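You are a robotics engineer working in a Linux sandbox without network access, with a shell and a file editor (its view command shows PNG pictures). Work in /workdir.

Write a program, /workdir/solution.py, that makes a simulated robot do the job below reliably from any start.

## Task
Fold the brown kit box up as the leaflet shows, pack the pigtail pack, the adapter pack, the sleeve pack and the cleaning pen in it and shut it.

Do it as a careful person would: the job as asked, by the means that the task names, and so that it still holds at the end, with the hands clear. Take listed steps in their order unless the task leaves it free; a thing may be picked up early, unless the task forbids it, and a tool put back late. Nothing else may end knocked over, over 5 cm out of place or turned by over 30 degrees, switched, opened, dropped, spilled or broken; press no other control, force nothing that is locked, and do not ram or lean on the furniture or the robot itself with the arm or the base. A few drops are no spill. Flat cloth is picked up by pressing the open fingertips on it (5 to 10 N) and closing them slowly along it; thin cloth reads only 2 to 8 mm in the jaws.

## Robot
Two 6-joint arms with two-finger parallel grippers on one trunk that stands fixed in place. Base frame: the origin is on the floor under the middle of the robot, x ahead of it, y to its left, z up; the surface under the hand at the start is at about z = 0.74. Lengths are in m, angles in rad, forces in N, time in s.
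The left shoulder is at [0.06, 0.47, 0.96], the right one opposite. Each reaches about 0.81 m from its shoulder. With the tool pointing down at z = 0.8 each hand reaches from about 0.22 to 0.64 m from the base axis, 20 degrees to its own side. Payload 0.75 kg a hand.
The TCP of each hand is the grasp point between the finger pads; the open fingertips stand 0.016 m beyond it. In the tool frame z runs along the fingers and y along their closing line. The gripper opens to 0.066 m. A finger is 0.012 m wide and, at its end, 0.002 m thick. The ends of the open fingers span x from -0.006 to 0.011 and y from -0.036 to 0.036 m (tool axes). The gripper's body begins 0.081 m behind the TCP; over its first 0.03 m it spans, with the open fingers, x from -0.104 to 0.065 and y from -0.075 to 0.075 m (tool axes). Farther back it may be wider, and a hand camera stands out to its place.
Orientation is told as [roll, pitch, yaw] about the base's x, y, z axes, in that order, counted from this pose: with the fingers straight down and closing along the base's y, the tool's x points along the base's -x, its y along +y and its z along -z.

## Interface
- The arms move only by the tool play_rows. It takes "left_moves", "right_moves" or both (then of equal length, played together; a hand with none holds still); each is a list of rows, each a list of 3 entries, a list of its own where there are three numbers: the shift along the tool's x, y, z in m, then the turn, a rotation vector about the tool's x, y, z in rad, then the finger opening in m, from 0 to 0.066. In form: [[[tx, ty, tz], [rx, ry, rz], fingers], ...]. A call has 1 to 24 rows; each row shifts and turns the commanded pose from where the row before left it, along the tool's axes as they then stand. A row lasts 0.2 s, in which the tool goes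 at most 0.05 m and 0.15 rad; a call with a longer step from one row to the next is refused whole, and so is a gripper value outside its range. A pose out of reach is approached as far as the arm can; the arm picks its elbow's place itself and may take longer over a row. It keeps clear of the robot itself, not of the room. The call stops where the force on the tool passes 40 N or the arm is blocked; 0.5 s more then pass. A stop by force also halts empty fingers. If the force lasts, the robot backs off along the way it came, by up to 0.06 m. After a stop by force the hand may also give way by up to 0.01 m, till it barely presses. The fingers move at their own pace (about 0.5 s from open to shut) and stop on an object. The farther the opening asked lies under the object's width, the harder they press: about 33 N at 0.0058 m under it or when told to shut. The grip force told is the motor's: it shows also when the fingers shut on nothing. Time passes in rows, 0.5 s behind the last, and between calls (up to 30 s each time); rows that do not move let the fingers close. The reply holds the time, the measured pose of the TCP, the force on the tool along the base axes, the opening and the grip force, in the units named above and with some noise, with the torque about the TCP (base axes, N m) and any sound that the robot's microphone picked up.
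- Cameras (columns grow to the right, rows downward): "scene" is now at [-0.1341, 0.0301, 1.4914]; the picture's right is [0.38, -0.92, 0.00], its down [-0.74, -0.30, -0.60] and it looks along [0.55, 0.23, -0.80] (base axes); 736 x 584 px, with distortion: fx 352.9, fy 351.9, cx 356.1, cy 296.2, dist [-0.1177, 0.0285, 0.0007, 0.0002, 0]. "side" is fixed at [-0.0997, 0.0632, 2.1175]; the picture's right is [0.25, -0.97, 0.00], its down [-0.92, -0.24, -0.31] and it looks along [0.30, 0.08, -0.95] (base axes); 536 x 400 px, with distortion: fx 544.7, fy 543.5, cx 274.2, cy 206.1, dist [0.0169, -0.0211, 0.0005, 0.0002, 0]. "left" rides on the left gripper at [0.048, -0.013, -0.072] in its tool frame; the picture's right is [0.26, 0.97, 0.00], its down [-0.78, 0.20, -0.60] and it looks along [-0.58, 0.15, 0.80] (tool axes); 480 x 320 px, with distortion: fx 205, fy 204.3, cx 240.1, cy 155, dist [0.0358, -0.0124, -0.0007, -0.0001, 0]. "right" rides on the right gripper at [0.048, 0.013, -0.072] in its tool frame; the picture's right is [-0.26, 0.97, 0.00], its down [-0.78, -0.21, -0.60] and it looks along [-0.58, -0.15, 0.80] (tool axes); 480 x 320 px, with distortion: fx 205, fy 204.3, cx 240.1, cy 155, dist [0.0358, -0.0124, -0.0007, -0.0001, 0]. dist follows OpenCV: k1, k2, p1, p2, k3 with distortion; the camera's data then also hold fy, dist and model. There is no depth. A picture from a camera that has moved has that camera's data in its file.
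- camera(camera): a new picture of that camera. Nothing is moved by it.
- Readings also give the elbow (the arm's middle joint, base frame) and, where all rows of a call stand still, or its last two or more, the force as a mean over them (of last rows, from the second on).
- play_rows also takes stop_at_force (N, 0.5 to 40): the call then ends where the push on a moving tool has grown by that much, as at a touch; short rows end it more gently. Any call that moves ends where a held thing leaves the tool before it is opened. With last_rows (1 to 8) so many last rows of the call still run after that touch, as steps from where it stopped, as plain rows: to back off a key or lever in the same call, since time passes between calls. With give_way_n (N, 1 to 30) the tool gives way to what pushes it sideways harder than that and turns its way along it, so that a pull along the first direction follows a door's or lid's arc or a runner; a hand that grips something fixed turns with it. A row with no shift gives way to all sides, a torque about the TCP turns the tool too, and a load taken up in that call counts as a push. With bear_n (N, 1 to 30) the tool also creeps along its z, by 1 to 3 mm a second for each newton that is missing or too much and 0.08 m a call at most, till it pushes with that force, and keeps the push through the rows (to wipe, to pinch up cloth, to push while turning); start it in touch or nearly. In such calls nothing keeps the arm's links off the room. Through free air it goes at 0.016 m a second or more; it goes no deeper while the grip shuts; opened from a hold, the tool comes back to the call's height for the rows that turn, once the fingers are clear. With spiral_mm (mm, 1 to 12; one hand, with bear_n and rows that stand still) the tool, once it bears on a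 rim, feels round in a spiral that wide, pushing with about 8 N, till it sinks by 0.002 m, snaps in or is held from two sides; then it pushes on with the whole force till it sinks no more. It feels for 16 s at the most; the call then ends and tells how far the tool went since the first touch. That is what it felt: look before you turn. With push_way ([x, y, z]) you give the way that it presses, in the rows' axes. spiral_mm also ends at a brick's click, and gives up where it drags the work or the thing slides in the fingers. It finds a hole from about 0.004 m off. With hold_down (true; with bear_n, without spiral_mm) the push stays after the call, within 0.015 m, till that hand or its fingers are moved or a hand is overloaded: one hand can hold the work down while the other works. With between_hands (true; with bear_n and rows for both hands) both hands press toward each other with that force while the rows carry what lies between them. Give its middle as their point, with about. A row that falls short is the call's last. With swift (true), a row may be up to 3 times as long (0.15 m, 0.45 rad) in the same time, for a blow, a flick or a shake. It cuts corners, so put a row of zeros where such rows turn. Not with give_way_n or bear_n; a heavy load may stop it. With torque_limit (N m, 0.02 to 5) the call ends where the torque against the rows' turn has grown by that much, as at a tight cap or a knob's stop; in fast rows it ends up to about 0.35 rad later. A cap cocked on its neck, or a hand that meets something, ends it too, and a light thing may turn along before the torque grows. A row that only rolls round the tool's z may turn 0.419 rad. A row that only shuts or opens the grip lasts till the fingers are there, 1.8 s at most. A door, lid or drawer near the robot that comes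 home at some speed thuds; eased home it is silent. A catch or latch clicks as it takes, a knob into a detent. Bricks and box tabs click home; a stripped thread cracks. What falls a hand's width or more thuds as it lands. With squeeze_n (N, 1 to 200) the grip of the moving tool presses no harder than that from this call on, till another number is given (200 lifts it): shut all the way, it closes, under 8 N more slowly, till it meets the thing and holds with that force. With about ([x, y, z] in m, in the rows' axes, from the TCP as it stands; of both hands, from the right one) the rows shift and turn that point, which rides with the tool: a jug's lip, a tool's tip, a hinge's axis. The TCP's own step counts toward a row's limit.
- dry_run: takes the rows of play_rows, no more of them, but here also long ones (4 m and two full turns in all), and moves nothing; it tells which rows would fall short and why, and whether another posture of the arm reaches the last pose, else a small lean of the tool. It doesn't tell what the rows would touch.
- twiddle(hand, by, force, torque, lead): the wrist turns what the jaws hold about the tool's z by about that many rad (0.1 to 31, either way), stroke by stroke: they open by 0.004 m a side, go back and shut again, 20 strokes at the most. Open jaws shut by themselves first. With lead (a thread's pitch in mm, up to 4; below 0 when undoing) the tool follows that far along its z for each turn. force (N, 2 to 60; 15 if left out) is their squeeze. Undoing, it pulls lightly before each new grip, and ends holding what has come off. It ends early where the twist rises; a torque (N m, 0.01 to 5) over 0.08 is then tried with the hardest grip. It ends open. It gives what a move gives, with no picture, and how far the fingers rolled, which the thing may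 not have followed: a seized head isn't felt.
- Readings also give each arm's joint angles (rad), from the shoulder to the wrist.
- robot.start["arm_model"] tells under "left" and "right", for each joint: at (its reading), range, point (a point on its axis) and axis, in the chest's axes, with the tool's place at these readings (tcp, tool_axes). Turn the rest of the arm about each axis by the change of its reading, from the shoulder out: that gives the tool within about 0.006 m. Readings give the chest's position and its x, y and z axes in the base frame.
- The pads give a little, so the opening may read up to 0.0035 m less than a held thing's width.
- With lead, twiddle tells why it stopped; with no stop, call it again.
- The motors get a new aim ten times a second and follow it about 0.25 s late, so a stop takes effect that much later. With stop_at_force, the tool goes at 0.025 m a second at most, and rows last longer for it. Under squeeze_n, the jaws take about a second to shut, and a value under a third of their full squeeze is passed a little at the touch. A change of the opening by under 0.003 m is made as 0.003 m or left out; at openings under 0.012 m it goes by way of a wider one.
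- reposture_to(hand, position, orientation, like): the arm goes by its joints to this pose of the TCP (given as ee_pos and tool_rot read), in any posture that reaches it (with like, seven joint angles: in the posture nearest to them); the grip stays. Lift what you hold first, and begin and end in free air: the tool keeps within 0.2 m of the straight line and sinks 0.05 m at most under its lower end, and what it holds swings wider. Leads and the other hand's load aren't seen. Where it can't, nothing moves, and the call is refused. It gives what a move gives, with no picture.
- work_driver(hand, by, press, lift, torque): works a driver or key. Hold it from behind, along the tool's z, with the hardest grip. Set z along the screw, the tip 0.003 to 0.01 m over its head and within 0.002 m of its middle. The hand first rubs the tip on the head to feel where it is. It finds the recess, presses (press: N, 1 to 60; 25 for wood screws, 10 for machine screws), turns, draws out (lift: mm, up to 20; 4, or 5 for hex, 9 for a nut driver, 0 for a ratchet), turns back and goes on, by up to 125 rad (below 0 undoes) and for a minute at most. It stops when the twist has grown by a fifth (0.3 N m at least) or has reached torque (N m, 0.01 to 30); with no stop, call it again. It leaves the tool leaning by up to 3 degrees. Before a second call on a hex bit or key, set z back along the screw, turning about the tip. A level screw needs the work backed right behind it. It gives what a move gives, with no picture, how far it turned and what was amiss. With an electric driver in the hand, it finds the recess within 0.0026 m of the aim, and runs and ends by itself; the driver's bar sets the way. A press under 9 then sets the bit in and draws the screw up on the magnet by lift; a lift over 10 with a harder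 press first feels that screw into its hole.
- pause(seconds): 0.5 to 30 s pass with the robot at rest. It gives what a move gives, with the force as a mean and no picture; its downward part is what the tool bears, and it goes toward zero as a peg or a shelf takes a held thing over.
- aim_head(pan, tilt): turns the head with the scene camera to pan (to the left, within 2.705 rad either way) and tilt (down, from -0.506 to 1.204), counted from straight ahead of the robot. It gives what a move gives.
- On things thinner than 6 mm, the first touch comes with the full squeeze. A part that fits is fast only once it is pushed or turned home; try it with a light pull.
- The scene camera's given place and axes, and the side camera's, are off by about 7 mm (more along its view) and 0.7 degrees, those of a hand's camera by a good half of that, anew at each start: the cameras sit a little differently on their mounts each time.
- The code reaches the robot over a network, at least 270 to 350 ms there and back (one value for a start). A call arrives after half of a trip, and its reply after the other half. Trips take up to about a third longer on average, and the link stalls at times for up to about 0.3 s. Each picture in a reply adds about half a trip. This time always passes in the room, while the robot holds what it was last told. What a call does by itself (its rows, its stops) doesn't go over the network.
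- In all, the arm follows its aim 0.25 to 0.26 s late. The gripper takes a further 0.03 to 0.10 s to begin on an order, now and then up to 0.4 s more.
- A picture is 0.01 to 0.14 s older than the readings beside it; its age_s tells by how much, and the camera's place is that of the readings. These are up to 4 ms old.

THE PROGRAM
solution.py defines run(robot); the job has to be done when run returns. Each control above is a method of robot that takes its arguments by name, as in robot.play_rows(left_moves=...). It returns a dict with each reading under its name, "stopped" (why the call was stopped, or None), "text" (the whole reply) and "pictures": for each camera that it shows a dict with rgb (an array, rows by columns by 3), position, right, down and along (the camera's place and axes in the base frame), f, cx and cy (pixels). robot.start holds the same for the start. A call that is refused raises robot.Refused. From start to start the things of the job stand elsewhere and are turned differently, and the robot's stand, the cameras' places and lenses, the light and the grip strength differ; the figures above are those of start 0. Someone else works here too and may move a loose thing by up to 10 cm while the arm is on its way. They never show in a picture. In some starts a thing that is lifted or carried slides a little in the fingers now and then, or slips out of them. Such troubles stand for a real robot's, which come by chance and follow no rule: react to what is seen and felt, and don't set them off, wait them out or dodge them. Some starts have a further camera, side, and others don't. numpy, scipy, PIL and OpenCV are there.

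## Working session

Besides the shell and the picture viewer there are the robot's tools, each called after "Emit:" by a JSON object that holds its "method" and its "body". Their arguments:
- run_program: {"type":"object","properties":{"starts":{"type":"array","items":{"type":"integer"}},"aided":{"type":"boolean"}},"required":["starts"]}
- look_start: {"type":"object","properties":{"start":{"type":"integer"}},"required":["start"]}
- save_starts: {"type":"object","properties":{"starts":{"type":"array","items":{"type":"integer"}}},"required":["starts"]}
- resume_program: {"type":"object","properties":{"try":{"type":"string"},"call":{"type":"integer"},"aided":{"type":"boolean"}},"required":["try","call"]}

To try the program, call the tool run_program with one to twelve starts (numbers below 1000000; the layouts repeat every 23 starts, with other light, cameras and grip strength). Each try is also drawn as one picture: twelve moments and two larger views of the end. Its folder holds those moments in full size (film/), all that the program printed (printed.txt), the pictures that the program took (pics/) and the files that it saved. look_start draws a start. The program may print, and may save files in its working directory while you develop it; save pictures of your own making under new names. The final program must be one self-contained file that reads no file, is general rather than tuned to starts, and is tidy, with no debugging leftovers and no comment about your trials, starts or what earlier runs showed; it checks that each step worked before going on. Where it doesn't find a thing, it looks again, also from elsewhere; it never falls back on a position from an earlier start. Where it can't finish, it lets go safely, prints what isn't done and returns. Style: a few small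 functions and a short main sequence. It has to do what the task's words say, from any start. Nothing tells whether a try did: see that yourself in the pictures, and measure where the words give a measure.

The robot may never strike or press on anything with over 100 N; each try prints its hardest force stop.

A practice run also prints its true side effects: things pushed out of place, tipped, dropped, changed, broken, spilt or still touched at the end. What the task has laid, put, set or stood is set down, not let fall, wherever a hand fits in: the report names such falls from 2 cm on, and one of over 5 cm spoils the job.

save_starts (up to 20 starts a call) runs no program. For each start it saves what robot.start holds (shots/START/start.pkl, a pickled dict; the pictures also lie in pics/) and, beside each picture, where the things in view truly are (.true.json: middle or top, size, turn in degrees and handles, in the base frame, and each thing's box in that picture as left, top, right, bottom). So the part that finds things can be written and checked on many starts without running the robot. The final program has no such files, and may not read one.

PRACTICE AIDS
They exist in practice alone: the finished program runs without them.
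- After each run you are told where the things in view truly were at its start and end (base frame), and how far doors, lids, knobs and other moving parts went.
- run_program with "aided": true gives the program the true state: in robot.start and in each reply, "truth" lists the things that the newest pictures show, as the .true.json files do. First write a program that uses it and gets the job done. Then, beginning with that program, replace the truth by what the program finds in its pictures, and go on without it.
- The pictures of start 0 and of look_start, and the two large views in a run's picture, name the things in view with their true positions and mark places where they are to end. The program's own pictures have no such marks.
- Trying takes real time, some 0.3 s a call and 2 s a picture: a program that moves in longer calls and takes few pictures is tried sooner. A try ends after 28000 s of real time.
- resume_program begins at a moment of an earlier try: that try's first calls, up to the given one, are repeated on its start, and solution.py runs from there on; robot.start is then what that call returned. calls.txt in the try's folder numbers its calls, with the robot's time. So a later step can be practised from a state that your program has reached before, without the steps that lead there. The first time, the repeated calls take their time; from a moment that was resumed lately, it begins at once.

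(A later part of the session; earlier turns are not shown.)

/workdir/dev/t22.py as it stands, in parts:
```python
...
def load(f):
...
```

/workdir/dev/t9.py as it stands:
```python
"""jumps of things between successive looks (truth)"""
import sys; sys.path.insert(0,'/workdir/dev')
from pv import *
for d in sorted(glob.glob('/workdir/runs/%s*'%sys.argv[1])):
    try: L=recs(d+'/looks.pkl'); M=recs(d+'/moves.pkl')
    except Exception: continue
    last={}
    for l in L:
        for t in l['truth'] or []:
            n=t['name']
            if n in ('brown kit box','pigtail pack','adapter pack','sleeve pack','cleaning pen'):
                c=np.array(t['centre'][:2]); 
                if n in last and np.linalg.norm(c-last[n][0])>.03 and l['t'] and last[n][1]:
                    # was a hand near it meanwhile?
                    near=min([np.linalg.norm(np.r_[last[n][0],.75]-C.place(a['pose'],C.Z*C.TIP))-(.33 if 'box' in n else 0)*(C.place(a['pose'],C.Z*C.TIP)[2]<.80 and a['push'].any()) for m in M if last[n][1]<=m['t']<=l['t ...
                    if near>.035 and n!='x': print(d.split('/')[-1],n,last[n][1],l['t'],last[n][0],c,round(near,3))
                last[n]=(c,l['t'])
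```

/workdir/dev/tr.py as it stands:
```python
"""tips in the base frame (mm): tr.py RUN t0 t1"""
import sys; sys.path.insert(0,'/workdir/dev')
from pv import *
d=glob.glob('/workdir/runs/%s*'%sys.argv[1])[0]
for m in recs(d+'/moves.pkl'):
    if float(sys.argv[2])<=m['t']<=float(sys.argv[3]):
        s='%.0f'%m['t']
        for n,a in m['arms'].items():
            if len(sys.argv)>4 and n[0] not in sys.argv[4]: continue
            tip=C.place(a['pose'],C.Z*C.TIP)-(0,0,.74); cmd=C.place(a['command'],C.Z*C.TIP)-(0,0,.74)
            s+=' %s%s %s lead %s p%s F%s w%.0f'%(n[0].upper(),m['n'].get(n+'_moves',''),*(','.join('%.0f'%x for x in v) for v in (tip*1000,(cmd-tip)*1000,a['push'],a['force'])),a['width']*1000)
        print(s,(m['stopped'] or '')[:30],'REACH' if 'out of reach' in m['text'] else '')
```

```bash
cd /workdir; cp -r src old/src_121; for f in runs/121_*/log.txt; do printf "%s" ${f:14:3}; awk '/=====/{printf " %s:", substr($2,1,6)} /lifted gf/{printf "%s", ($4>0.6?"+":"-")} /FAILED/{printf "F"} /STOP/{printf "S"}' $f; echo; done; echo; grep -n "^items\|drawn\|===== pack\|===== clear\|FAILED\|at item\|^\[('" runs/121_start154/log.txt | cut -c1-230 | head -24; sed -n '/===== far_wing/,$p' runs/121_start158/log.txt | grep -v "^station\|^ *File\|^ *~\|^ *raise\|^<run\|^$\|^ *^" | cut -c1-260 | head -60
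```

```text
153 survey: clear_: place: far_si:-+ near_s:-S--+ fold_e: crease:SS+ lock_f:S+ pack: fold_f:+ far_wi:-+ near_w:-S+ lift_l: shut:
154 survey: clear_: place: far_si:-+ near_s:-S-+ fold_e: crease:++ lock_f:+ pack:FFFF
155 survey: clear_: place: far_si:-+ near_s:--+ fold_e: crease:SSS-+ lock_f:+ pack: fold_f:+ far_wi:-+ near_w:S--+ lift_l: shut:
156 survey: clear_: place: far_si:-+ near_s:F-S+ fold_e: crease:+ lock_f:+ pack: fold_f:+ far_wi:-+ near_w:-+ lift_l: shut:
157 survey: clear_: place: far_si:-+ near_s:--+ fold_e: crease:S-S-+ lock_f:+ pack: fold_f:-+ far_wi:-+ near_w:-S-S+ lift_l: shut:
158 survey: clear_: place: far_si:-+ near_s:-+ fold_e: crease:+S+ lock_f:+ pack: fold_f:+ far_wi:SF---+ near_w:SFSSFSF-F
159 survey: clear_: place: far_si:-+ near_s:-+ fold_e: crease:+ lock_f:+SF pack: fold_f:-+ far_wi:-+ near_w:-S+ lift_l: shut:
160 survey: clear_: place: far_si:-+ near_s:S+ fold_e: crease:S+ lock_f:+ pack: fold_f:+ far_wi:-+ near_w:S-S--+ lift_l: shut:
161 survey: clear_: place: far_si:-+ near_s:-+ fold_e: crease:S+ lock_f:SSF+ pack: fold_f:+ far_wi:-+ near_w:S--+ lift_l: shut:
165 survey: clear_: place: far_si:-+ near_s:SSSSFSFSSSFSSF
173 survey: clear_: place: far_si:-+ near_s:--+ fold_e: crease:S-S+ lock_f:+ pack:F fold_f:+ far_wi:-+ near_w:S-+ lift_l: shut:
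188 survey: clear_: place: far_si:-S+ near_s:SSSFSFSSSFSF

13:===== clear_table
26:items {'cle': array([ 0.227, -0.212, -1.691]), 'ada': array([ 0.396, -0.273, -0.254]), 'pig': array([ 0.493, -0.262,  0.902]), 'sle': array([ 0.305, -0.282, -0.454])}
228:===== pack
253:items {'cle': array([ 0.227, -0.212,  1.451]), 'ada': array([ 0.397, -0.272, -0.234]), 'pig': array([ 0.493, -0.262,  0.922]), 'sle': array([ 0.305, -0.282, -0.444])}
255: 742 drawn [0.346 0.064 3] [ -84 -244   17] F [-5 -4  2] w0.0 
282:items {'ada': array([ 0.397, -0.272, -0.234]), 'pig': array([ 0.493, -0.262,  0.922]), 'sle': array([ 0.305, -0.282, -0.424])}
287: 780 at item [0.346 0.064 3] [ -1 -30   4] [-1 36  5] F [1 0 3] w66.0 
296: 808 at item [0.346 0.064 3] [ -2 -31   5] [-2 31  5] F [0 1 3] w61.9 
304: 837 at item [0.346 0.064 3] [ -1 -26   6] [-1 28  7] F [1 0 3] w53.8 
316:items {}
317:FAILED pack the items not found: cleaning pen 
326:items {}
327:FAILED pack the items not found: cleaning pen 
336:items {}
337:FAILED pack the items not found: cleaning pen 
346:items {}
347:FAILED pack the items not found: cleaning pen 
===== far_wing
saved far_wing at time 1054.7
located [ 0.356 -0.108] -1.0 {} [(166, 1979)] [0.355 -0.111 -2]
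   pressed right 20 9.5 [ 6.6 11.5 20.8]
   lag right 2
located [ 0.348 -0.115] 1.1 {} [(164, 1903)] [0.346 -0.117 0]
located [ 0.349 -0.115] 1.1 {} [(187, 2484)] [0.346 -0.117 0]
1087 seated gf 3.6 shift -9.4 [0.343 -0.118 2] [33 -1  1] [-24  -1   7] F [11  2 14] w56.8 
   STOP 1088.6 None left hand out of reach, approached as far as the arm can: row 1 (row 1: the arm would meet the other arm; short by 0.02 m and 0.035 rad)
FAILED fold the far wing the left hand was stopped: None  shift, width * sin(a), push=(-np.interp(a, (22, 36), (force, push)), 0, 0)) for a in arc], 8)
located [ 0.347 -0.115] 4.9 {} [(158, 2344)] [0.343 -0.117 4]
   pressed right 20 12.0 [-1.  -0.5  5.6]
   lag right -11
located [ 0.352 -0.114] 2.7 {} [(145, 1958)] [0.347 -0.117 2]
located [ 0.352 -0.115] 1.6 {} [(188, 2468)] [0.349 -0.117 1]
1140 seated gf 5.9 shift -4.3 [0.349 -0.116 2] [38  2  1] [-19   2   7] F [16  1 11] w57.8 
1143 lifted gf 0.0 [0.345 -0.118 5] [  2 -14  25] [-53 -11  31] F [ 9 -8 -5] w55.8 
located [ 0.348 -0.115] 6.4 {} [(159, 2368)] [0.345 -0.118 5]
located [ 0.348 -0.115] 6.4 {} [(136, 2205)] [0.345 -0.118 5]
   pressed right 20 12.0 [0.2 1.3 6.3]
   lag right -3
located [ 0.354 -0.113] 4.3 {} [(144, 1890)] [0.350 -0.115 3]
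located [ 0.358 -0.116] 2.9 {} [(171, 2453)] [0.354 -0.118 2]
1175 seated gf 6.1 shift -4.5 [0.353 -0.118 3] [38  4  1] [-19   3   7] F [15  3 11] w57.8 
1178 lifted gf 0.2 [0.350 -0.118 6] [  1 -13  26] [-54 -11  33] F [ 7 -8 -4] w55.8 
located [ 0.354 -0.116] 6.6 {} [(155, 2353)] [0.350 -0.118 6]
located [ 0.354 -0.116] 6.7 {} [(136, 2219)] [0.350 -0.118 6]
   pressed right 20 12.0 [ 0.  -1.1 10.8]
located [ 0.365 -0.128] 2.5 {} [(166, 2040)] [0.363 -0.130 2]
1207 seated gf 8.7 shift -2.0 [0.363 -0.130 2] [41  2  1] [-17   2   7] F [19  0  8] w58.4 
1210 lifted gf 0.0 [0.364 -0.126 5] Rw=5 [  0 -20  25] [-56 -17  31] F [ 8 -9 -4] w55.8 
located [ 0.366 -0.124] 5.2 {} [(153, 2032)] [0.364 -0.126 5]
   lag right -8
located [ 0.353 -0.102] 7.8 {} [(116, 1824)] [0.349 -0.105 7]
   lag right 7
located [ 0.359 -0.109] 7.2 {} [(120, 1843)] [0.354 -0.112 7]
located [ 0.367 -0.111] 5.2 {} [(147, 2003)] [0.364 -0.113 5]
1236 seated gf 8.2 shift -3.4 [0.364 -0.113 5] [39  2  1] [-19   2   7] F [20 -1  8] w58.4 
1239 lifted gf 3.7 [0.366 -0.112 7] Rw=39 [25  6 26] [-31   6  32] F [13 -3 -6] w56.8 
1242 set [0.366 -0.112 7] Rw=16 [52 -1 12] [-3  0 16] F [-1  1  3] w55.8 
1248 upright gf 2.3 [0.366 -0.112 7] Rw=99 [-14  -5  34] [-70  -4  42] F [11 -7 -3] w56.8 
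1252 folded gf 0.1 [0.366 -0.112 7] Rw=172 [-35  -3   7] [-89  -2  14] F [-1  1 20] w55.1 
1261 far wing [0.366 -0.112 7] Rw=96 [-78 458 323] [-46 504 323] F [ 4 -3  2] w55.8 
===== near_wing
saved near_wing at time 1260.6
located [ 0.368 -0.109] 7.3 {} [(230, 2799)] [0.367 -0.111 7]
   pressed right 20 12.0 [ 7.4 10.6 12. ]
   lag right 9
located [ 0.397 -0.119] 1.7 {} [(261, 2620)] [0.395 -0.122 1]
   lag right 0
located [ 0.397 -0.109] 2.3 {} [(240, 2571)] [0.395 -0.111 1]
located [ 0.383 -0.098] 7.6 {} [(195, 2523)] [0.381 -0.101 7]
   STOP 1295.8 None left hand out of reach, approached as far as the arm can: row 5 (row 5: the arm would meet the robot's body; short by 0.004 m and 0.0 rad)
FAILED fold the near wing the left hand was stopped: None , attitude, width + clear, 12, lean).pose, 0.056)
    work(rig, arm, [pose], 16)
located [ 0.382 -0.098] 7.1 {} [(239, 2770)] [0.381 -0.101 7]
   pressed right 20 12.0 [-0.5 -0.6 16.4]
   lag right 23
located [ 0.405 -0.12 ] 3.2 {} [(250, 2580)] [0.403 -0.123 2]
   lag right 0
```

```bash
cd /workdir; sed -n '228,258p' runs/121_start154/log.txt | grep -v "^station" | cut -c1-200; python3 dev/tr.py 121_start154 722 748 r | cut -c1-120; python3 - <<'E'
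import pickle
f=open('/workdir/runs/121_start154/looks.pkl','rb'); last=None
try:
    while 1:
        l=pickle.load(f)
        for t in l['truth'] or []:
            if 'pen' in t['name'] and (l['t'] or 0)>690: print(l['t'],l['arm'],t['centre'],t['yaw'])
except EOFError: pass
E
cd dev; cat at.py | head -20; python3 at.py 121_start154 2 735:s 742:s 742:r 760:s
```

```text
===== pack
saved pack at time 686.9
located [0.359 0.19 ] 0.0 {} [(308, 3067)] [0.359 0.191 0]
located [0.359 0.19 ] -0.1 {} [(281, 2863)] [0.359 0.191 0] IW=86
   pressed left 14 9.0 [ 1.  -1.  16.7]
   lag left 0
located [0.354 0.079] 2.1 {} [(270, 2768)] [0.354 0.081 2]
located [0.354 0.08 ] 2.0 {} [(272, 2939)] [0.354 0.082 2]
   pressed left 14 9.0 [-0.9 -0.1 16.5]
   lag left 0
located [0.346 0.062] 3.0 {} [(238, 2886)] [0.346 0.063 3]
   cle [(0.56, array([ 0.227, -0.212,  1.451]))]
   ada [(0.68, array([ 0.397, -0.272, -0.234])), (0.25, array([ 0.478, -0.271, -0.553]))]
   pig [(0.67, array([ 0.493, -0.262,  0.922]))]
   sle [(0.58, array([ 0.305, -0.282, -0.444])), (0.04, array([0.237, 0.013, 1.601]))]
items {'cle': array([ 0.227, -0.212,  1.451]), 'ada': array([ 0.397, -0.272, -0.234]), 'pig': array([ 0.493, -0.262,  0.922]), 'sle': array([ 0.305, -0.282, -0.444])}
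   pressed right 7 5.5 [1.6 0.9 3.9]
 742 drawn [0.346 0.064 3] [ -84 -244   17] F [-5 -4  2] w0.0 
located [0.347 0.063] 3.1 {} [(282, 3254)] [0.346 0.064 3]
   cle []
722 R 257,-358,328 lead 5,4,-4 p0,0,0 F1,0,0 w36  
726 R 257,-358,328 lead 5,4,-5 p0,0,0 F0,1,-0 w36  
728 R 257,-358,328 lead 5,4,-5 p0,0,0 F1,1,0 w36  
731 R1 257,-358,328 lead 5,4,-5 p0,0,0 F0,0,0 w36  
734 R9 228,-210,85 lead 1,5,-3 p0,0,0 F-3,-4,2 w0  
736 R4 225,-210,36 lead -0,-1,-7 p0,0,0 F1,-0,3 w0  
738 R7 226,-210,19 lead -1,-3,-6 p0,0,-4 F-0,1,3 w0  
739 R2 225,-212,17 lead -1,-4,-7 p0,0,-9 F2,1,4 w0  
742 R10 276,-186,17 lead 5,1,-4 p2,1,-7 F-5,-4,2 w0  
745 R6 270,-185,30 lead 5,5,5 p0,0,0 F0,0,-6 w0  
748 R11 258,-361,323 lead 4,6,0 p0,0,0 F1,0,-4 w0  
695.3 None [0.225, -0.226, 0.749] -98.0
706.6 None [0.225, -0.226, 0.749] -98.0
714.0 None [0.225, -0.226, 0.749] -98.0
722.3 None [0.225, -0.226, 0.749] -98.0
728.5 None [0.225, -0.226, 0.749] -98.0
747.6 None [0.139, -0.277, 0.749] -96.0
747.6 None [0.139, -0.277, 0.749] -96.0
755.1 right [0.139, -0.277, 0.749] -96.0
758.1 right [0.139, -0.277, 0.749] -96.0
762.0 right [0.139, -0.277, 0.749] -96.0
765.2 right [0.139, -0.277, 0.749] -96.0
768.7 right [0.139, -0.277, 0.749] -96.0
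776.2 right [0.139, -0.277, 0.749] -96.0
789.5 None [0.139, -0.277, 0.749] -96.0
797.1 None [0.139, -0.277, 0.749] -96.0
804.4 right [0.139, -0.277, 0.749] -96.0
818.6 None [0.139, -0.277, 0.749] -96.0
826.7 None [0.139, -0.277, 0.749] -96.0
833.5 right [0.139, -0.277, 0.749] -96.0
847.2 None [0.139, -0.277, 0.749] -96.0
854.8 None [0.139, -0.277, 0.749] -96.0
860.0 None [0.139, -0.277, 0.749] -96.0
866.0 right [0.139, -0.277, 0.749] -96.0
868.7 right [0.139, -0.277, 0.749] -96.0
872.3 right [0.139, -0.277, 0.749] -96.0
875.2 right [0.139, -0.277, 0.749] -96.0
877.9 right [0.139, -0.277, 0.749] -96.0
883.0 None [0.139, -0.277, 0.749] -96.0
883.0 None [0.139, -0.277, 0.749] -96.0
889.8 right [0.139, -0.277, 0.749] -96.0
892.5 right [0.139, -0.277, 0.749] -96.0
896.0 right [0.139, -0.277, 0.749] -96.0
898.9 right [0.139, -0.277, 0.749] -96.0
901.6 right [0.139, -0.277, 0.749] -96.0
906.8 None [0.139, -0.277, 0.749] -96.0
906.8 None [0.139, -0.277, 0.749] -96.0
913.6 right [0.139, -0.277, 0.749] -96.0
916.3 right [0.139, -0.277, 0.749] -96.0
919.8 right [0.139, -0.277, 0.749] -96.0
922.7 right [0.139, -0.277, 0.749] -96.0
925.4 right [0.139, -0.277, 0.749] -96.0
930.6 None [0.139, -0.277, 0.749] -96.0
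930.6 None [0.139, -0.277, 0.749] -96.0
937.3 right [0.139, -0.277, 0.749] -96.0
940.0 right [0.139, -0.277, 0.749] -96.0
943.5 right [0.139, -0.277, 0.749] -96.0
946.4 right [0.139, -0.277, 0.749] -96.0
949.1 right [0.139, -0.277, 0.749] -96.0
"""at.py RUN ncols time:cam ... : saved pictures by time; scene pictures are cropped about the box"""
from pv import *
from u import grid
ims=[]; runs={}
run=sys.argv[1]
for a in sys.argv[3:]:
    if ':' not in a: run=a; continue
    r=runs.setdefault(run,None) or Run(run); runs[run]=r
    t,cam=a.split(':'); cam=dict(s='scene',l='left',r='right',w='scene')[cam]
    v,b,f=r.at(float(t),cam); im=v.rgb[...,::-1].copy()
    if a[-1]=='s':
        c=v.project(C.place(b,(0,-.05,.04))); h=int(.21*v.focus[0]); x,y=np.maximum(c.astype(int)-(h,h*2//3),0)
        im=cv2.resize(im[y:y+h*4//3,x:x+2*h],(480,320),interpolation=cv2.INTER_CUBIC)
    im=np.clip(255*(im/255)**.7,0,255).astype(np.uint8); cv2.putText(im,a,(4,14),0,.5,(0,255,255)); ims.append(im)
cv2.imwrite('a.png',grid(ims,int(sys.argv[2])))
```

View /workdir/dev/a.png

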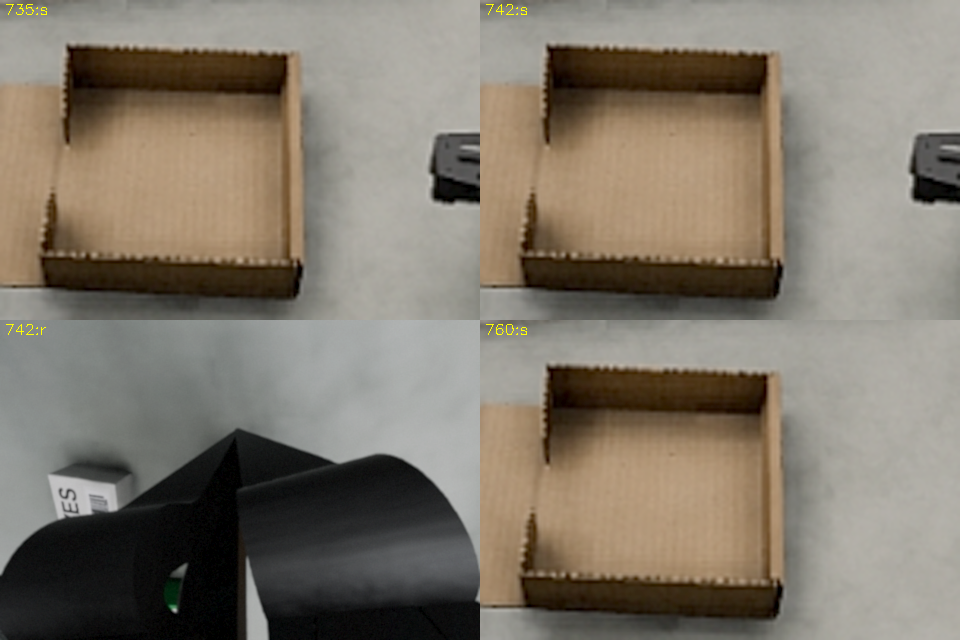

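```bash
cd /workdir; python3 dev/t9.py 2>&1 | tail -40 | cut -c1-170; sed -n '1,75p' src/55_items.py; cd dev; python3 at.py 121_start154 2 755.1:r 758.1:r 765.2:r 768.7:r
```

```text
Traceback (most recent call last):
  File "/workdir/dev/t9.py", line 4, in <module>
    for d in sorted(glob.glob('/workdir/runs/%s*'%sys.argv[1])):
                                                  ~~~~~~~~^^^
IndexError: list index out of range


# ---------------------------------------------------------------- the leaflet

# The middles of its drawings in mm, to the right of the board's middle and up from its foot.
DRAWINGS = np.array([(-152, 219), (-53, 226), (47, 225), (149, 224), (-151, 144), (-51, 136), (45, 135), (145, 136),
                     (-153, 51), (-27, 50), (124, 43)])


def on_board(points):
    """Points of the slanting board in the frame of its foot, whose x runs backward."""
    return np.asarray(points) @ np.array([(0, -1, 0), (0.5, 0, 0.866)]) / 1000


def find_leaflet(view):
    """The pose of the leaflet's foot, from the pattern of its drawings."""
    pattern = on_board(DRAWINGS[:, None] + [(0, 0), (-50, 0), (50, 0), (0, 43), (0, -41)])
    brown = cv2.GaussianBlur(view.brown, (0, 0), 1.5)
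    best, score = np.array([0.5, 0.3, 0]), 0
    for shift, turning, count in ((0.015, 0.06, 22), (0.004, 0.015, 5)):
        steps = np.arange(-count, count + 1)
        spots, yaws = best[:2] + shift * np.stack(np.meshgrid(steps, steps), -1).reshape(-1, 2), best[2] + turning * steps
        for yaw in yaws:
            pixels = view.project(place(on_table(0, 0, yaw), pattern) + np.insert(spots, 2, 0, 1)[:, None, None])
            found = sample(brown, pixels)
            rise = np.clip((found[..., :1] - found[..., 1:]) / 0.1, -1, 1)
            scores = ((rise.min(2) + rise.mean(2)) * (sample(view.hidden, pixels[:, :, 0], 1) == 0)).sum(1) / 2
            if scores.max() > score:
                best, score = np.r_[spots[scores.argmax()], yaw], scores.max()
    debug("leaflet", best.round(3), round(score, 1))
    if score < 4:
        raise Failed("the leaflet is not in sight")
    return on_table(*best)


def clutter(rig, view):
    """The pixels that the box and the leaflet cover."""
    mask = draw_box(view, rig.box, rig.folds)
    corners = [(x, y, z) for y in (-0.21, 0.21) for x, z in ((0, 0), (0.15, 0), (0.15, 0.26))]
    cv2.fillConvexPoly(mask, cv2.convexHull(np.clip(view.project(place(rig.leaflet, corners)), -9999, 9999).astype(np.int32)), 1)
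    return cv2.dilate(mask, np.ones((5, 5)))


def find_edges(rig, view):
    """The table's edges to the right of the box: for each long, straight step in brightness, its outward normal and its offset."""
    light, covered = np.log(view.colour.sum(2) + 30), clutter(rig, view) + view.hidden
    middle, offsets, edges = np.array([0.42, -0.05, TABLE]), np.arange(0.03, 0.45, 0.004), []
    for bearing in np.arange(-160, -19, 1.5):
        out = heading(bearing)
        lines = middle + offsets[:, None, None] * out + np.arange(-0.25, 0.25, 0.01)[:, None] * heading(bearing + 90)
        inner, outer = view.project(lines - 0.005 * out), view.project(lines + 0.005 * out)
        seen = sample(covered, inner, 1) + sample(covered, outer, 1) == 0
        steps = np.abs((np.tanh((sample(light, inner) - sample(light, outer)) / 0.06) * seen).sum(1))
        edges += [np.r_[out, middle @ out + offset] for offset in offsets[steps > np.maximum(0.7 * seen.sum(1), 16)]]
    return np.array(edges + [np.r_[-Y, 1]])


# ---------------------------------------------------------------- the things to pack

# Length, width and height in mm; of the pen, its blue body.
ITEMS = {"cleaning pen": (62, 18, 18), "adapter pack": (60, 42, 22), "pigtail pack": (75, 48, 20), "sleeve pack": (70, 34, 18)}
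CELL = 0.002


class Plan:
    """A picture redrawn as from above at the height of the packs' tops, its colours counted from the table's."""

    def __init__(self, view, masked):
        self.grid, self.eye = table_grid(CELL) + 0.02 * Z, view.pose[:3, 3]
        pixels = view.project(self.grid)
        colour = np.dstack([sample(view.colour[..., k], pixels) for k in range(3)])
        seen = sample(masked, pixels, 1) == 0
        bare = colour[seen & (colour.min(2) > 45) & (np.linalg.norm(self.grid[..., :2] - (0.4, -0.1), axis=2) < 0.25)]
        table = np.median(bare, 0) if len(bare) else np.full(3, 128.0)
        grey = np.ptp(np.log((colour + 12) / (table + 12)), axis=2) < 0.2
```

View /workdir/dev/a.png

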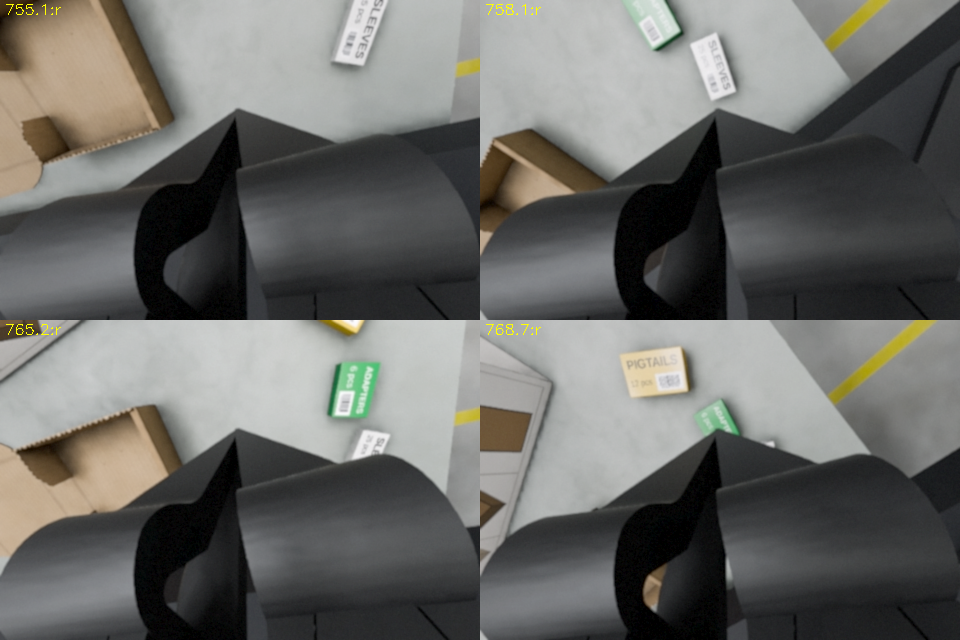

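```bash
cd /workdir; cat dev/t9.py; python3 dev/t9.py 1 2>&1 | tail -50 | cut -c1-150; sed -n '75,140p' src/55_items.py; grep -n "def table_grid" -A6 src/*.py; cat src/30_view.py | sed -n 1,53p
```

```text
"""jumps of things between successive looks (truth)"""
import sys; sys.path.insert(0,'/workdir/dev')
from pv import *
for d in sorted(glob.glob('/workdir/runs/%s*'%sys.argv[1])):
    try: L=recs(d+'/looks.pkl'); M=recs(d+'/moves.pkl')
    except Exception: continue
    last={}
    for l in L:
        for t in l['truth'] or []:
            n=t['name']
            if n in ('brown kit box','pigtail pack','adapter pack','sleeve pack','cleaning pen'):
                c=np.array(t['centre'][:2]); 
                if n in last and np.linalg.norm(c-last[n][0])>.03 and l['t'] and last[n][1]:
                    # was a hand near it meanwhile?
                    near=min([np.linalg.norm(np.r_[last[n][0],.75]-C.place(a['pose'],C.Z*C.TIP))-(.33 if 'box' in n else 0)*(C.place(a['pose'],C.Z*C.TIP)[2]<.80 and a['push'].any()) for m in M if last[n][1]<=m['t']<=l['t'] for a in m['arms'].values()]+[9])
                    if near>.035 and n!='x': print(d.split('/')[-1],n,last[n][1],l['t'],last[n][0],c,round(near,3))
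                last[n]=(c,l['t'])
118_start150 pigtail pack 942.8 954.7 [0.309 0.043] [ 0.324 -0.116] 0.092
118_start150 adapter pack 942.8 954.7 [0.303 0.13 ] [ 0.322 -0.034] 0.047
118_start150 sleeve pack 942.8 954.7 [0.382 0.047] [ 0.397 -0.115] 0.085
118_start151 cleaning pen 618.9 694.5 [ 0.357 -0.106] [ 0.371 -0.059] 0.114
118_start151 pigtail pack 857.4 869.3 [0.305 0.033] [ 0.325 -0.119] 0.105
118_start151 adapter pack 857.4 869.3 [0.298 0.112] [ 0.322 -0.045] 0.059
118_start151 sleeve pack 857.4 869.3 [0.382 0.041] [ 0.401 -0.114] 0.089
119_start142 cleaning pen 137.5 152.6 [ 0.408 -0.159] [0.636 0.039] 0.039
119_start152 pigtail pack 809.5 822.6 [0.303 0.03 ] [ 0.317 -0.121] 0.113
119_start152 adapter pack 809.5 822.6 [0.3   0.109] [ 0.32  -0.046] 0.07
119_start152 sleeve pack 809.5 822.6 [0.379 0.028] [ 0.394 -0.126] 0.094
119_start152 cleaning pen 809.5 822.6 [0.344 0.078] [ 0.359 -0.076] 0.05
121_start153 pigtail pack 954.8 968.3 [0.299 0.031] [ 0.313 -0.118] 0.11
121_start153 adapter pack 954.8 968.3 [0.298 0.102] [ 0.316 -0.05 ] 0.065
121_start153 sleeve pack 954.8 968.3 [0.378 0.027] [ 0.392 -0.125] 0.098
121_start153 cleaning pen 954.8 968.3 [0.345 0.088] [ 0.36  -0.065] 0.038
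121_start155 pigtail pack 917.5 937.5 [0.307 0.029] [ 0.329 -0.121] 0.081
121_start155 adapter pack 917.5 937.5 [0.299 0.1  ] [ 0.327 -0.053] 0.065
121_start155 sleeve pack 917.5 937.5 [0.389 0.026] [ 0.41  -0.129] 0.077
121_start155 cleaning pen 917.5 937.5 [0.35  0.066] [ 0.374 -0.088] 0.058
121_start156 pigtail pack 898.7 911.9 [0.3   0.039] [ 0.316 -0.107] 0.1
121_start156 adapter pack 898.7 911.9 [0.301 0.113] [ 0.321 -0.036] 0.058
121_start156 sleeve pack 898.7 911.9 [0.382 0.032] [ 0.398 -0.117] 0.091
121_start157 pigtail pack 854.2 867.4 [0.302 0.032] [ 0.306 -0.114] 0.108
121_start157 adapter pack 854.2 867.4 [0.303 0.117] [ 0.313 -0.034] 0.061
121_start157 sleeve pack 854.2 867.4 [0.384 0.033] [ 0.39  -0.118] 0.09
121_start157 pigtail pack 884.6 898.9 [ 0.306 -0.113] [ 0.32  -0.141] 0.083
121_start158 pigtail pack 973.2 986.6 [0.306 0.028] [ 0.313 -0.117] 0.106
121_start158 adapter pack 973.2 986.6 [0.307 0.103] [ 0.319 -0.046] 0.052
121_start158 sleeve pack 973.2 986.6 [0.387 0.024] [ 0.395 -0.124] 0.103
121_start158 cleaning pen 973.2 986.6 [0.349 0.07 ] [ 0.357 -0.078] 0.053
121_start158 adapter pack 1269.6 1279.6 [ 0.33 -0.07] [ 0.362 -0.076] 0.174
121_start158 cleaning pen 1269.6 1279.6 [ 0.37  -0.096] [ 0.399 -0.106] 0.188
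121_start158 adapter pack 1321.4 1331.6 [ 0.345 -0.058] [ 0.37  -0.077] 0.163
121_start158 sleeve pack 1321.4 1331.6 [ 0.425 -0.125] [ 0.444 -0.15 ] 0.207
121_start158 cleaning pen 1321.4 1331.6 [ 0.384 -0.084] [ 0.407 -0.106] 0.172
121_start159 pigtail pack 916.8 929.0 [0.298 0.023] [ 0.309 -0.117] 0.12
121_start159 adapter pack 916.8 929.0 [0.295 0.101] [ 0.315 -0.046] 0.071
121_start159 sleeve pack 916.8 929.0 [0.376 0.02 ] [ 0.391 -0.126] 0.105
121_start159 cleaning pen 916.8 929.0 [0.342 0.088] [ 0.359 -0.059] 0.042
121_start160 pigtail pack 815.4 828.6 [0.309 0.039] [ 0.328 -0.119] 0.097
121_start160 adapter pack 815.4 828.6 [0.306 0.112] [ 0.327 -0.047] 0.053
121_start160 sleeve pack 815.4 828.6 [0.391 0.033] [ 0.41  -0.125] 0.095
121_start160 cleaning pen 815.4 828.6 [0.353 0.06 ] [ 0.372 -0.098] 0.063
121_start161 pigtail pack 887.9 901.1 [0.309 0.039] [ 0.327 -0.111] 0.096
121_start161 adapter pack 887.9 901.1 [0.302 0.117] [ 0.324 -0.037] 0.054
121_start161 sleeve pack 887.9 901.1 [0.388 0.039] [ 0.406 -0.112] 0.09
121_start173 pigtail pack 857.0 870.7 [0.308 0.027] [ 0.324 -0.124] 0.108
121_start173 adapter pack 857.0 870.7 [0.303 0.109] [ 0.323 -0.046] 0.057
121_start173 sleeve pack 857.0 870.7 [0.387 0.021] [ 0.403 -0.132] 0.106
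        grey = np.ptp(np.log((colour + 12) / (table + 12)), axis=2) < 0.2
        robot = (grey & (colour.sum(2) < 0.55 * table.sum()) | (colour.max(2) < 25)).astype(np.uint8)
        seen &= cv2.dilate(cv2.morphologyEx(robot, cv2.MORPH_OPEN, np.ones((9, 9))), np.ones((3, 3))) == 0
        table = cv2.medianBlur(np.where((seen & grey)[..., None], colour, table).astype(np.uint8), 61)
        self.shade = np.log((colour + 12) / (table + 12.0)).transpose(2, 0, 1)
        red, green, blue = self.shade
        tints = (blue - np.maximum(red + 0.1, green), green - np.maximum(red, blue),
                 np.minimum(green - blue - 1.2 * (red - green), 3 * (red - green) + 0.1), np.minimum(self.shade.min(0), 0.2 - np.ptp(self.shade, axis=0)))
        self.tint = {name: np.clip(tint / 0.1 - 0.5, 0, 1) * seen for name, tint in zip(ITEMS, tints)}
        self.thing = np.max([*self.tint.values(), np.clip(self.shade.max(0) / 0.1 - 0.5, 0, 1) * seen], 0)
        self.bare, self.seen = (np.abs(self.shade).max(0) < 0.12) * seen, seen * 1.0

    def at(self, image, points):
        return sample(image, (points - self.grid[0, 0, :2])[..., ::-1] / CELL)

    def block(self, name, poses):
        """For an item at each x, y and yaw: points round its top, the same round its outline, and the normals there."""
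        length, width, height = np.divide(ITEMS[name], 1000)
        rim, out = along_outline(np.array([(-1, -1), (1, -1), (1, 1), (-1, 1)]) * (length / 2, width / 2), 0.007)
        axes = np.stack([np.cos(poses[:, 2:]), np.sin(poses[:, 2:])], -1)
        rim, out = (v[:, :1] * axes + v[:, 1:2] * axes[..., ::-1] * (-1, 1) for v in (rim, out))
        top, sink = poses[:, None, :2] + rim, (self.eye[:2] - poses[:, None, :2]) * height / (self.eye[2] - TABLE)
        return top, top + sink * ((sink * out).sum(2, keepdims=True) > 0), out

    def contrast(self, points, out):
        inner, outer = points - 0.0025 * out, points + 0.0025 * out
        step = np.max([np.abs(self.at(shade, inner) - self.at(shade, outer)) for shade in self.shade], 0)
        return np.where(self.at(self.seen, inner) * self.at(self.seen, outer) > 0.9, np.tanh(step / 0.3), 0.3).mean(1)

    def fit(self, name, point):
        """How well the item fits near a point, and its x, y and yaw there."""
        best = np.r_[point, 0]
        for shift, turning, count in ((0.004, np.pi / 15, 5), (0.0015, 0.06, 2), (0.0006, 0.02, 2)):
            shifts, turns = shift * np.arange(-count, count + 1), turning * np.arange(-1.5 * count, 1.5 * count + 1)
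            poses = best + np.stack(np.meshgrid(shifts, shifts, turns), -1).reshape(-1, 3)
            top, outline, out = self.block(name, poses)
            filled = self.at(self.thing + (1 - self.seen) / 2, np.hstack([top - 0.003 * out, top - 0.009 * out])).mean(1)
            around = self.at(self.bare + (1 - self.seen) / 2 - self.thing, outline + 0.008 * out).mean(1)
            scores = (self.contrast(top, out) + self.contrast(outline, out)) * (0.5 + filled) * (2 + around) / 9
            k = scores.argmax()
            best = poses[k]
        hue = self.at(self.tint[name], np.vstack([top[k] - 0.003 * out[k], top[k] - 0.009 * out[k], outline[k] - 0.003 * out[k]])).mean()
        return scores[k] * np.tanh(hue / (0.3 if name == "sleeve pack" else 0.06)), best

    def find(self, names):
        """For each of the named items, how well it fits at best, and its x, y and yaw there."""
        found, free = {}, np.linalg.norm(self.grid[..., :2] - (0.42, -0.1), axis=2) < 0.36
        for name in names:
            lure = self.thing * np.tanh(cv2.GaussianBlur(self.tint[name], (0, 0), 10) / 0.03)
            heat = (cv2.GaussianBlur(lure, (0, 0), 7) - cv2.GaussianBlur(lure, (0, 0), 20)) * free
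            peaks = np.argwhere((heat == cv2.dilate(heat, np.ones((15, 15)))) & (heat > 0.04))
            fits = sorted((self.fit(name, self.grid[x, y, :2]) for x, y in sorted(peaks, key=lambda cell: -heat[tuple(cell)])[:6]), key=lambda fit: -fit[0])
            fits = [fit for fit in fits if all(score < 0.3 or np.linalg.norm(fit[1][:2] - pose[:2]) > 0.025 for score, pose in found.values())]
            debug('  ', name[:3], [(round(float(f[0]), 2), f[1].round(3)) for f in fits[:2]])
            found[name] = score, pose = fits[0] if fits else (0, np.zeros(3))
            if score > 0.3:
                free &= np.linalg.norm(self.grid[..., :2] - pose[:2], axis=2) > 0.035
        return found
src/45_box.py:99:def table_grid(cell):
src/45_box.py-100-    """Points on the table, x down the rows and y along the columns."""
src/45_box.py-101-    x, y = np.meshgrid(np.arange(-0.1, 0.8, cell), np.arange(-0.6, 0.8, cell), indexing="ij")
src/45_box.py-102-    return np.stack([x, y, np.full_like(x, TABLE)], -1)
src/45_box.py-103-
src/45_box.py-104-
src/45_box.py-105-def card_map(view):


# ---------------------------------------------------------------- pictures

def camera_pose(picture):
    axes = np.transpose([picture["right"], picture["down"], picture["along"]])
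    return frame(turn(turn_of(axes)), picture["position"])


def sample(image, pixels, outside=0.0):
    return map_coordinates(image, [pixels[..., 1], pixels[..., 0]], order=1, cval=outside)


class View:
    """A picture, its camera's pose, how brown each pixel is and where the black robot hides the view."""

    def __init__(self, picture, pose, arm=None):
        self.rgb, self.pose, self.arm = picture["rgb"], pose, arm
        self.q = arm.q if arm else None
        self.focus = np.array([picture["f"], picture["fy"]])
        self.centre = np.array([picture["cx"], picture["cy"]])
        self.dist = np.array(picture["dist"], float)
        self.colour = cv2.GaussianBlur(self.rgb.astype(np.float32), (0, 0), 0.7)
        red, _, blue = self.colour.transpose(2, 0, 1)
        self.brown = (red - blue) / (red + blue + 12)
        self.red = np.ascontiguousarray(red)
        light = self.colour.max(2)
        dark = ((light < np.where(self.near_platform(), 0.72, 0.4) * np.percentile(light, 85)) & (self.brown < 0.2) | (light < 22)).astype(np.uint8)
        dark = cv2.morphologyEx(dark, cv2.MORPH_OPEN, np.ones((5, 5), np.uint8))
        self.hidden = cv2.dilate(dark, np.ones((5, 5), np.uint8)).astype(np.float32)

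    def near_platform(self):
        """The pixels of a head picture in which the robot's grey platform may hide the table."""
        rows, columns = np.indices(self.brown.shape)
        edge = self.project(np.array([(0.25, y, TABLE) for y in np.linspace(0.8, -0.7, 30)]))
        return self.arm is None and rows > np.interp(columns, *edge.T)

    def project(self, points, pose=None):
        pose = self.pose if pose is None else pose
        local = (points - pose[:3, 3]) @ pose[:3, :3]
        flat = local[..., :2] / np.maximum(local[..., 2:], 1e-3)
        r2 = np.minimum((flat ** 2).sum(-1, keepdims=True), 3)
        tangential = 2 * flat * (flat @ self.dist[[3, 2]])[..., None] + r2 * self.dist[[3, 2]]
        return (flat * (1 + self.dist[0] * r2 + self.dist[1] * r2 ** 2) + tangential) * self.focus + self.centre


def peak(response, offsets, least):
    """For each row of responses: whether it has a clear peak, and at which offset."""
    k = np.clip(response.argmax(1), 1, len(offsets) - 2)
    before, top, after = (response[np.arange(len(k)), k + i] for i in (-1, 0, 1))
    finer = np.clip((before - after) / np.minimum(2 * (before - 2 * top + after), -1e-6), -1, 1)
    clear = (top > least) & (np.minimum(before, after) > 0) & (top >= np.maximum(before, after))
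    return clear, offsets[k] + finer * (offsets[1] - offsets[0])
```

```bash
cd /workdir; ls; wc src/*.py; ls runs | tail -30
```

```text
dev
mk.py
old
pics
runs
shots
solution.py
src
start0
   56   514  4587 src/05_debug.py
  101   290  2406 src/10_geom.py
  260  1635 12896 src/20_arm.py
   53   334  2766 src/30_view.py
  142  1065  7984 src/40_blank.py
  139  1059  7912 src/45_box.py
   57   295  2333 src/50_survey.py
  132  1136  8421 src/55_items.py
   81   578  4251 src/58_room.py
  164   898  6895 src/59_moves.py
  177  1336  9348 src/60_fold.py
  154   925  6782 src/65_front.py
  208  1383 10307 src/70_pack.py
  148   948  6848 src/75_close.py
   40   151  1369 src/80_main.py
 1912 12547 95105 total
116_start137
116_start138
117_start4
118_start139
118_start140
118_start141
118_start143
118_start144
118_start145
118_start146
118_start147
118_start148
118_start149
118_start150
118_start151
119_start142
119_start152
120_start142
121_start153
121_start154
121_start155
121_start156
121_start157
121_start158
121_start159
121_start160
121_start161
121_start165
121_start173
121_start188
```

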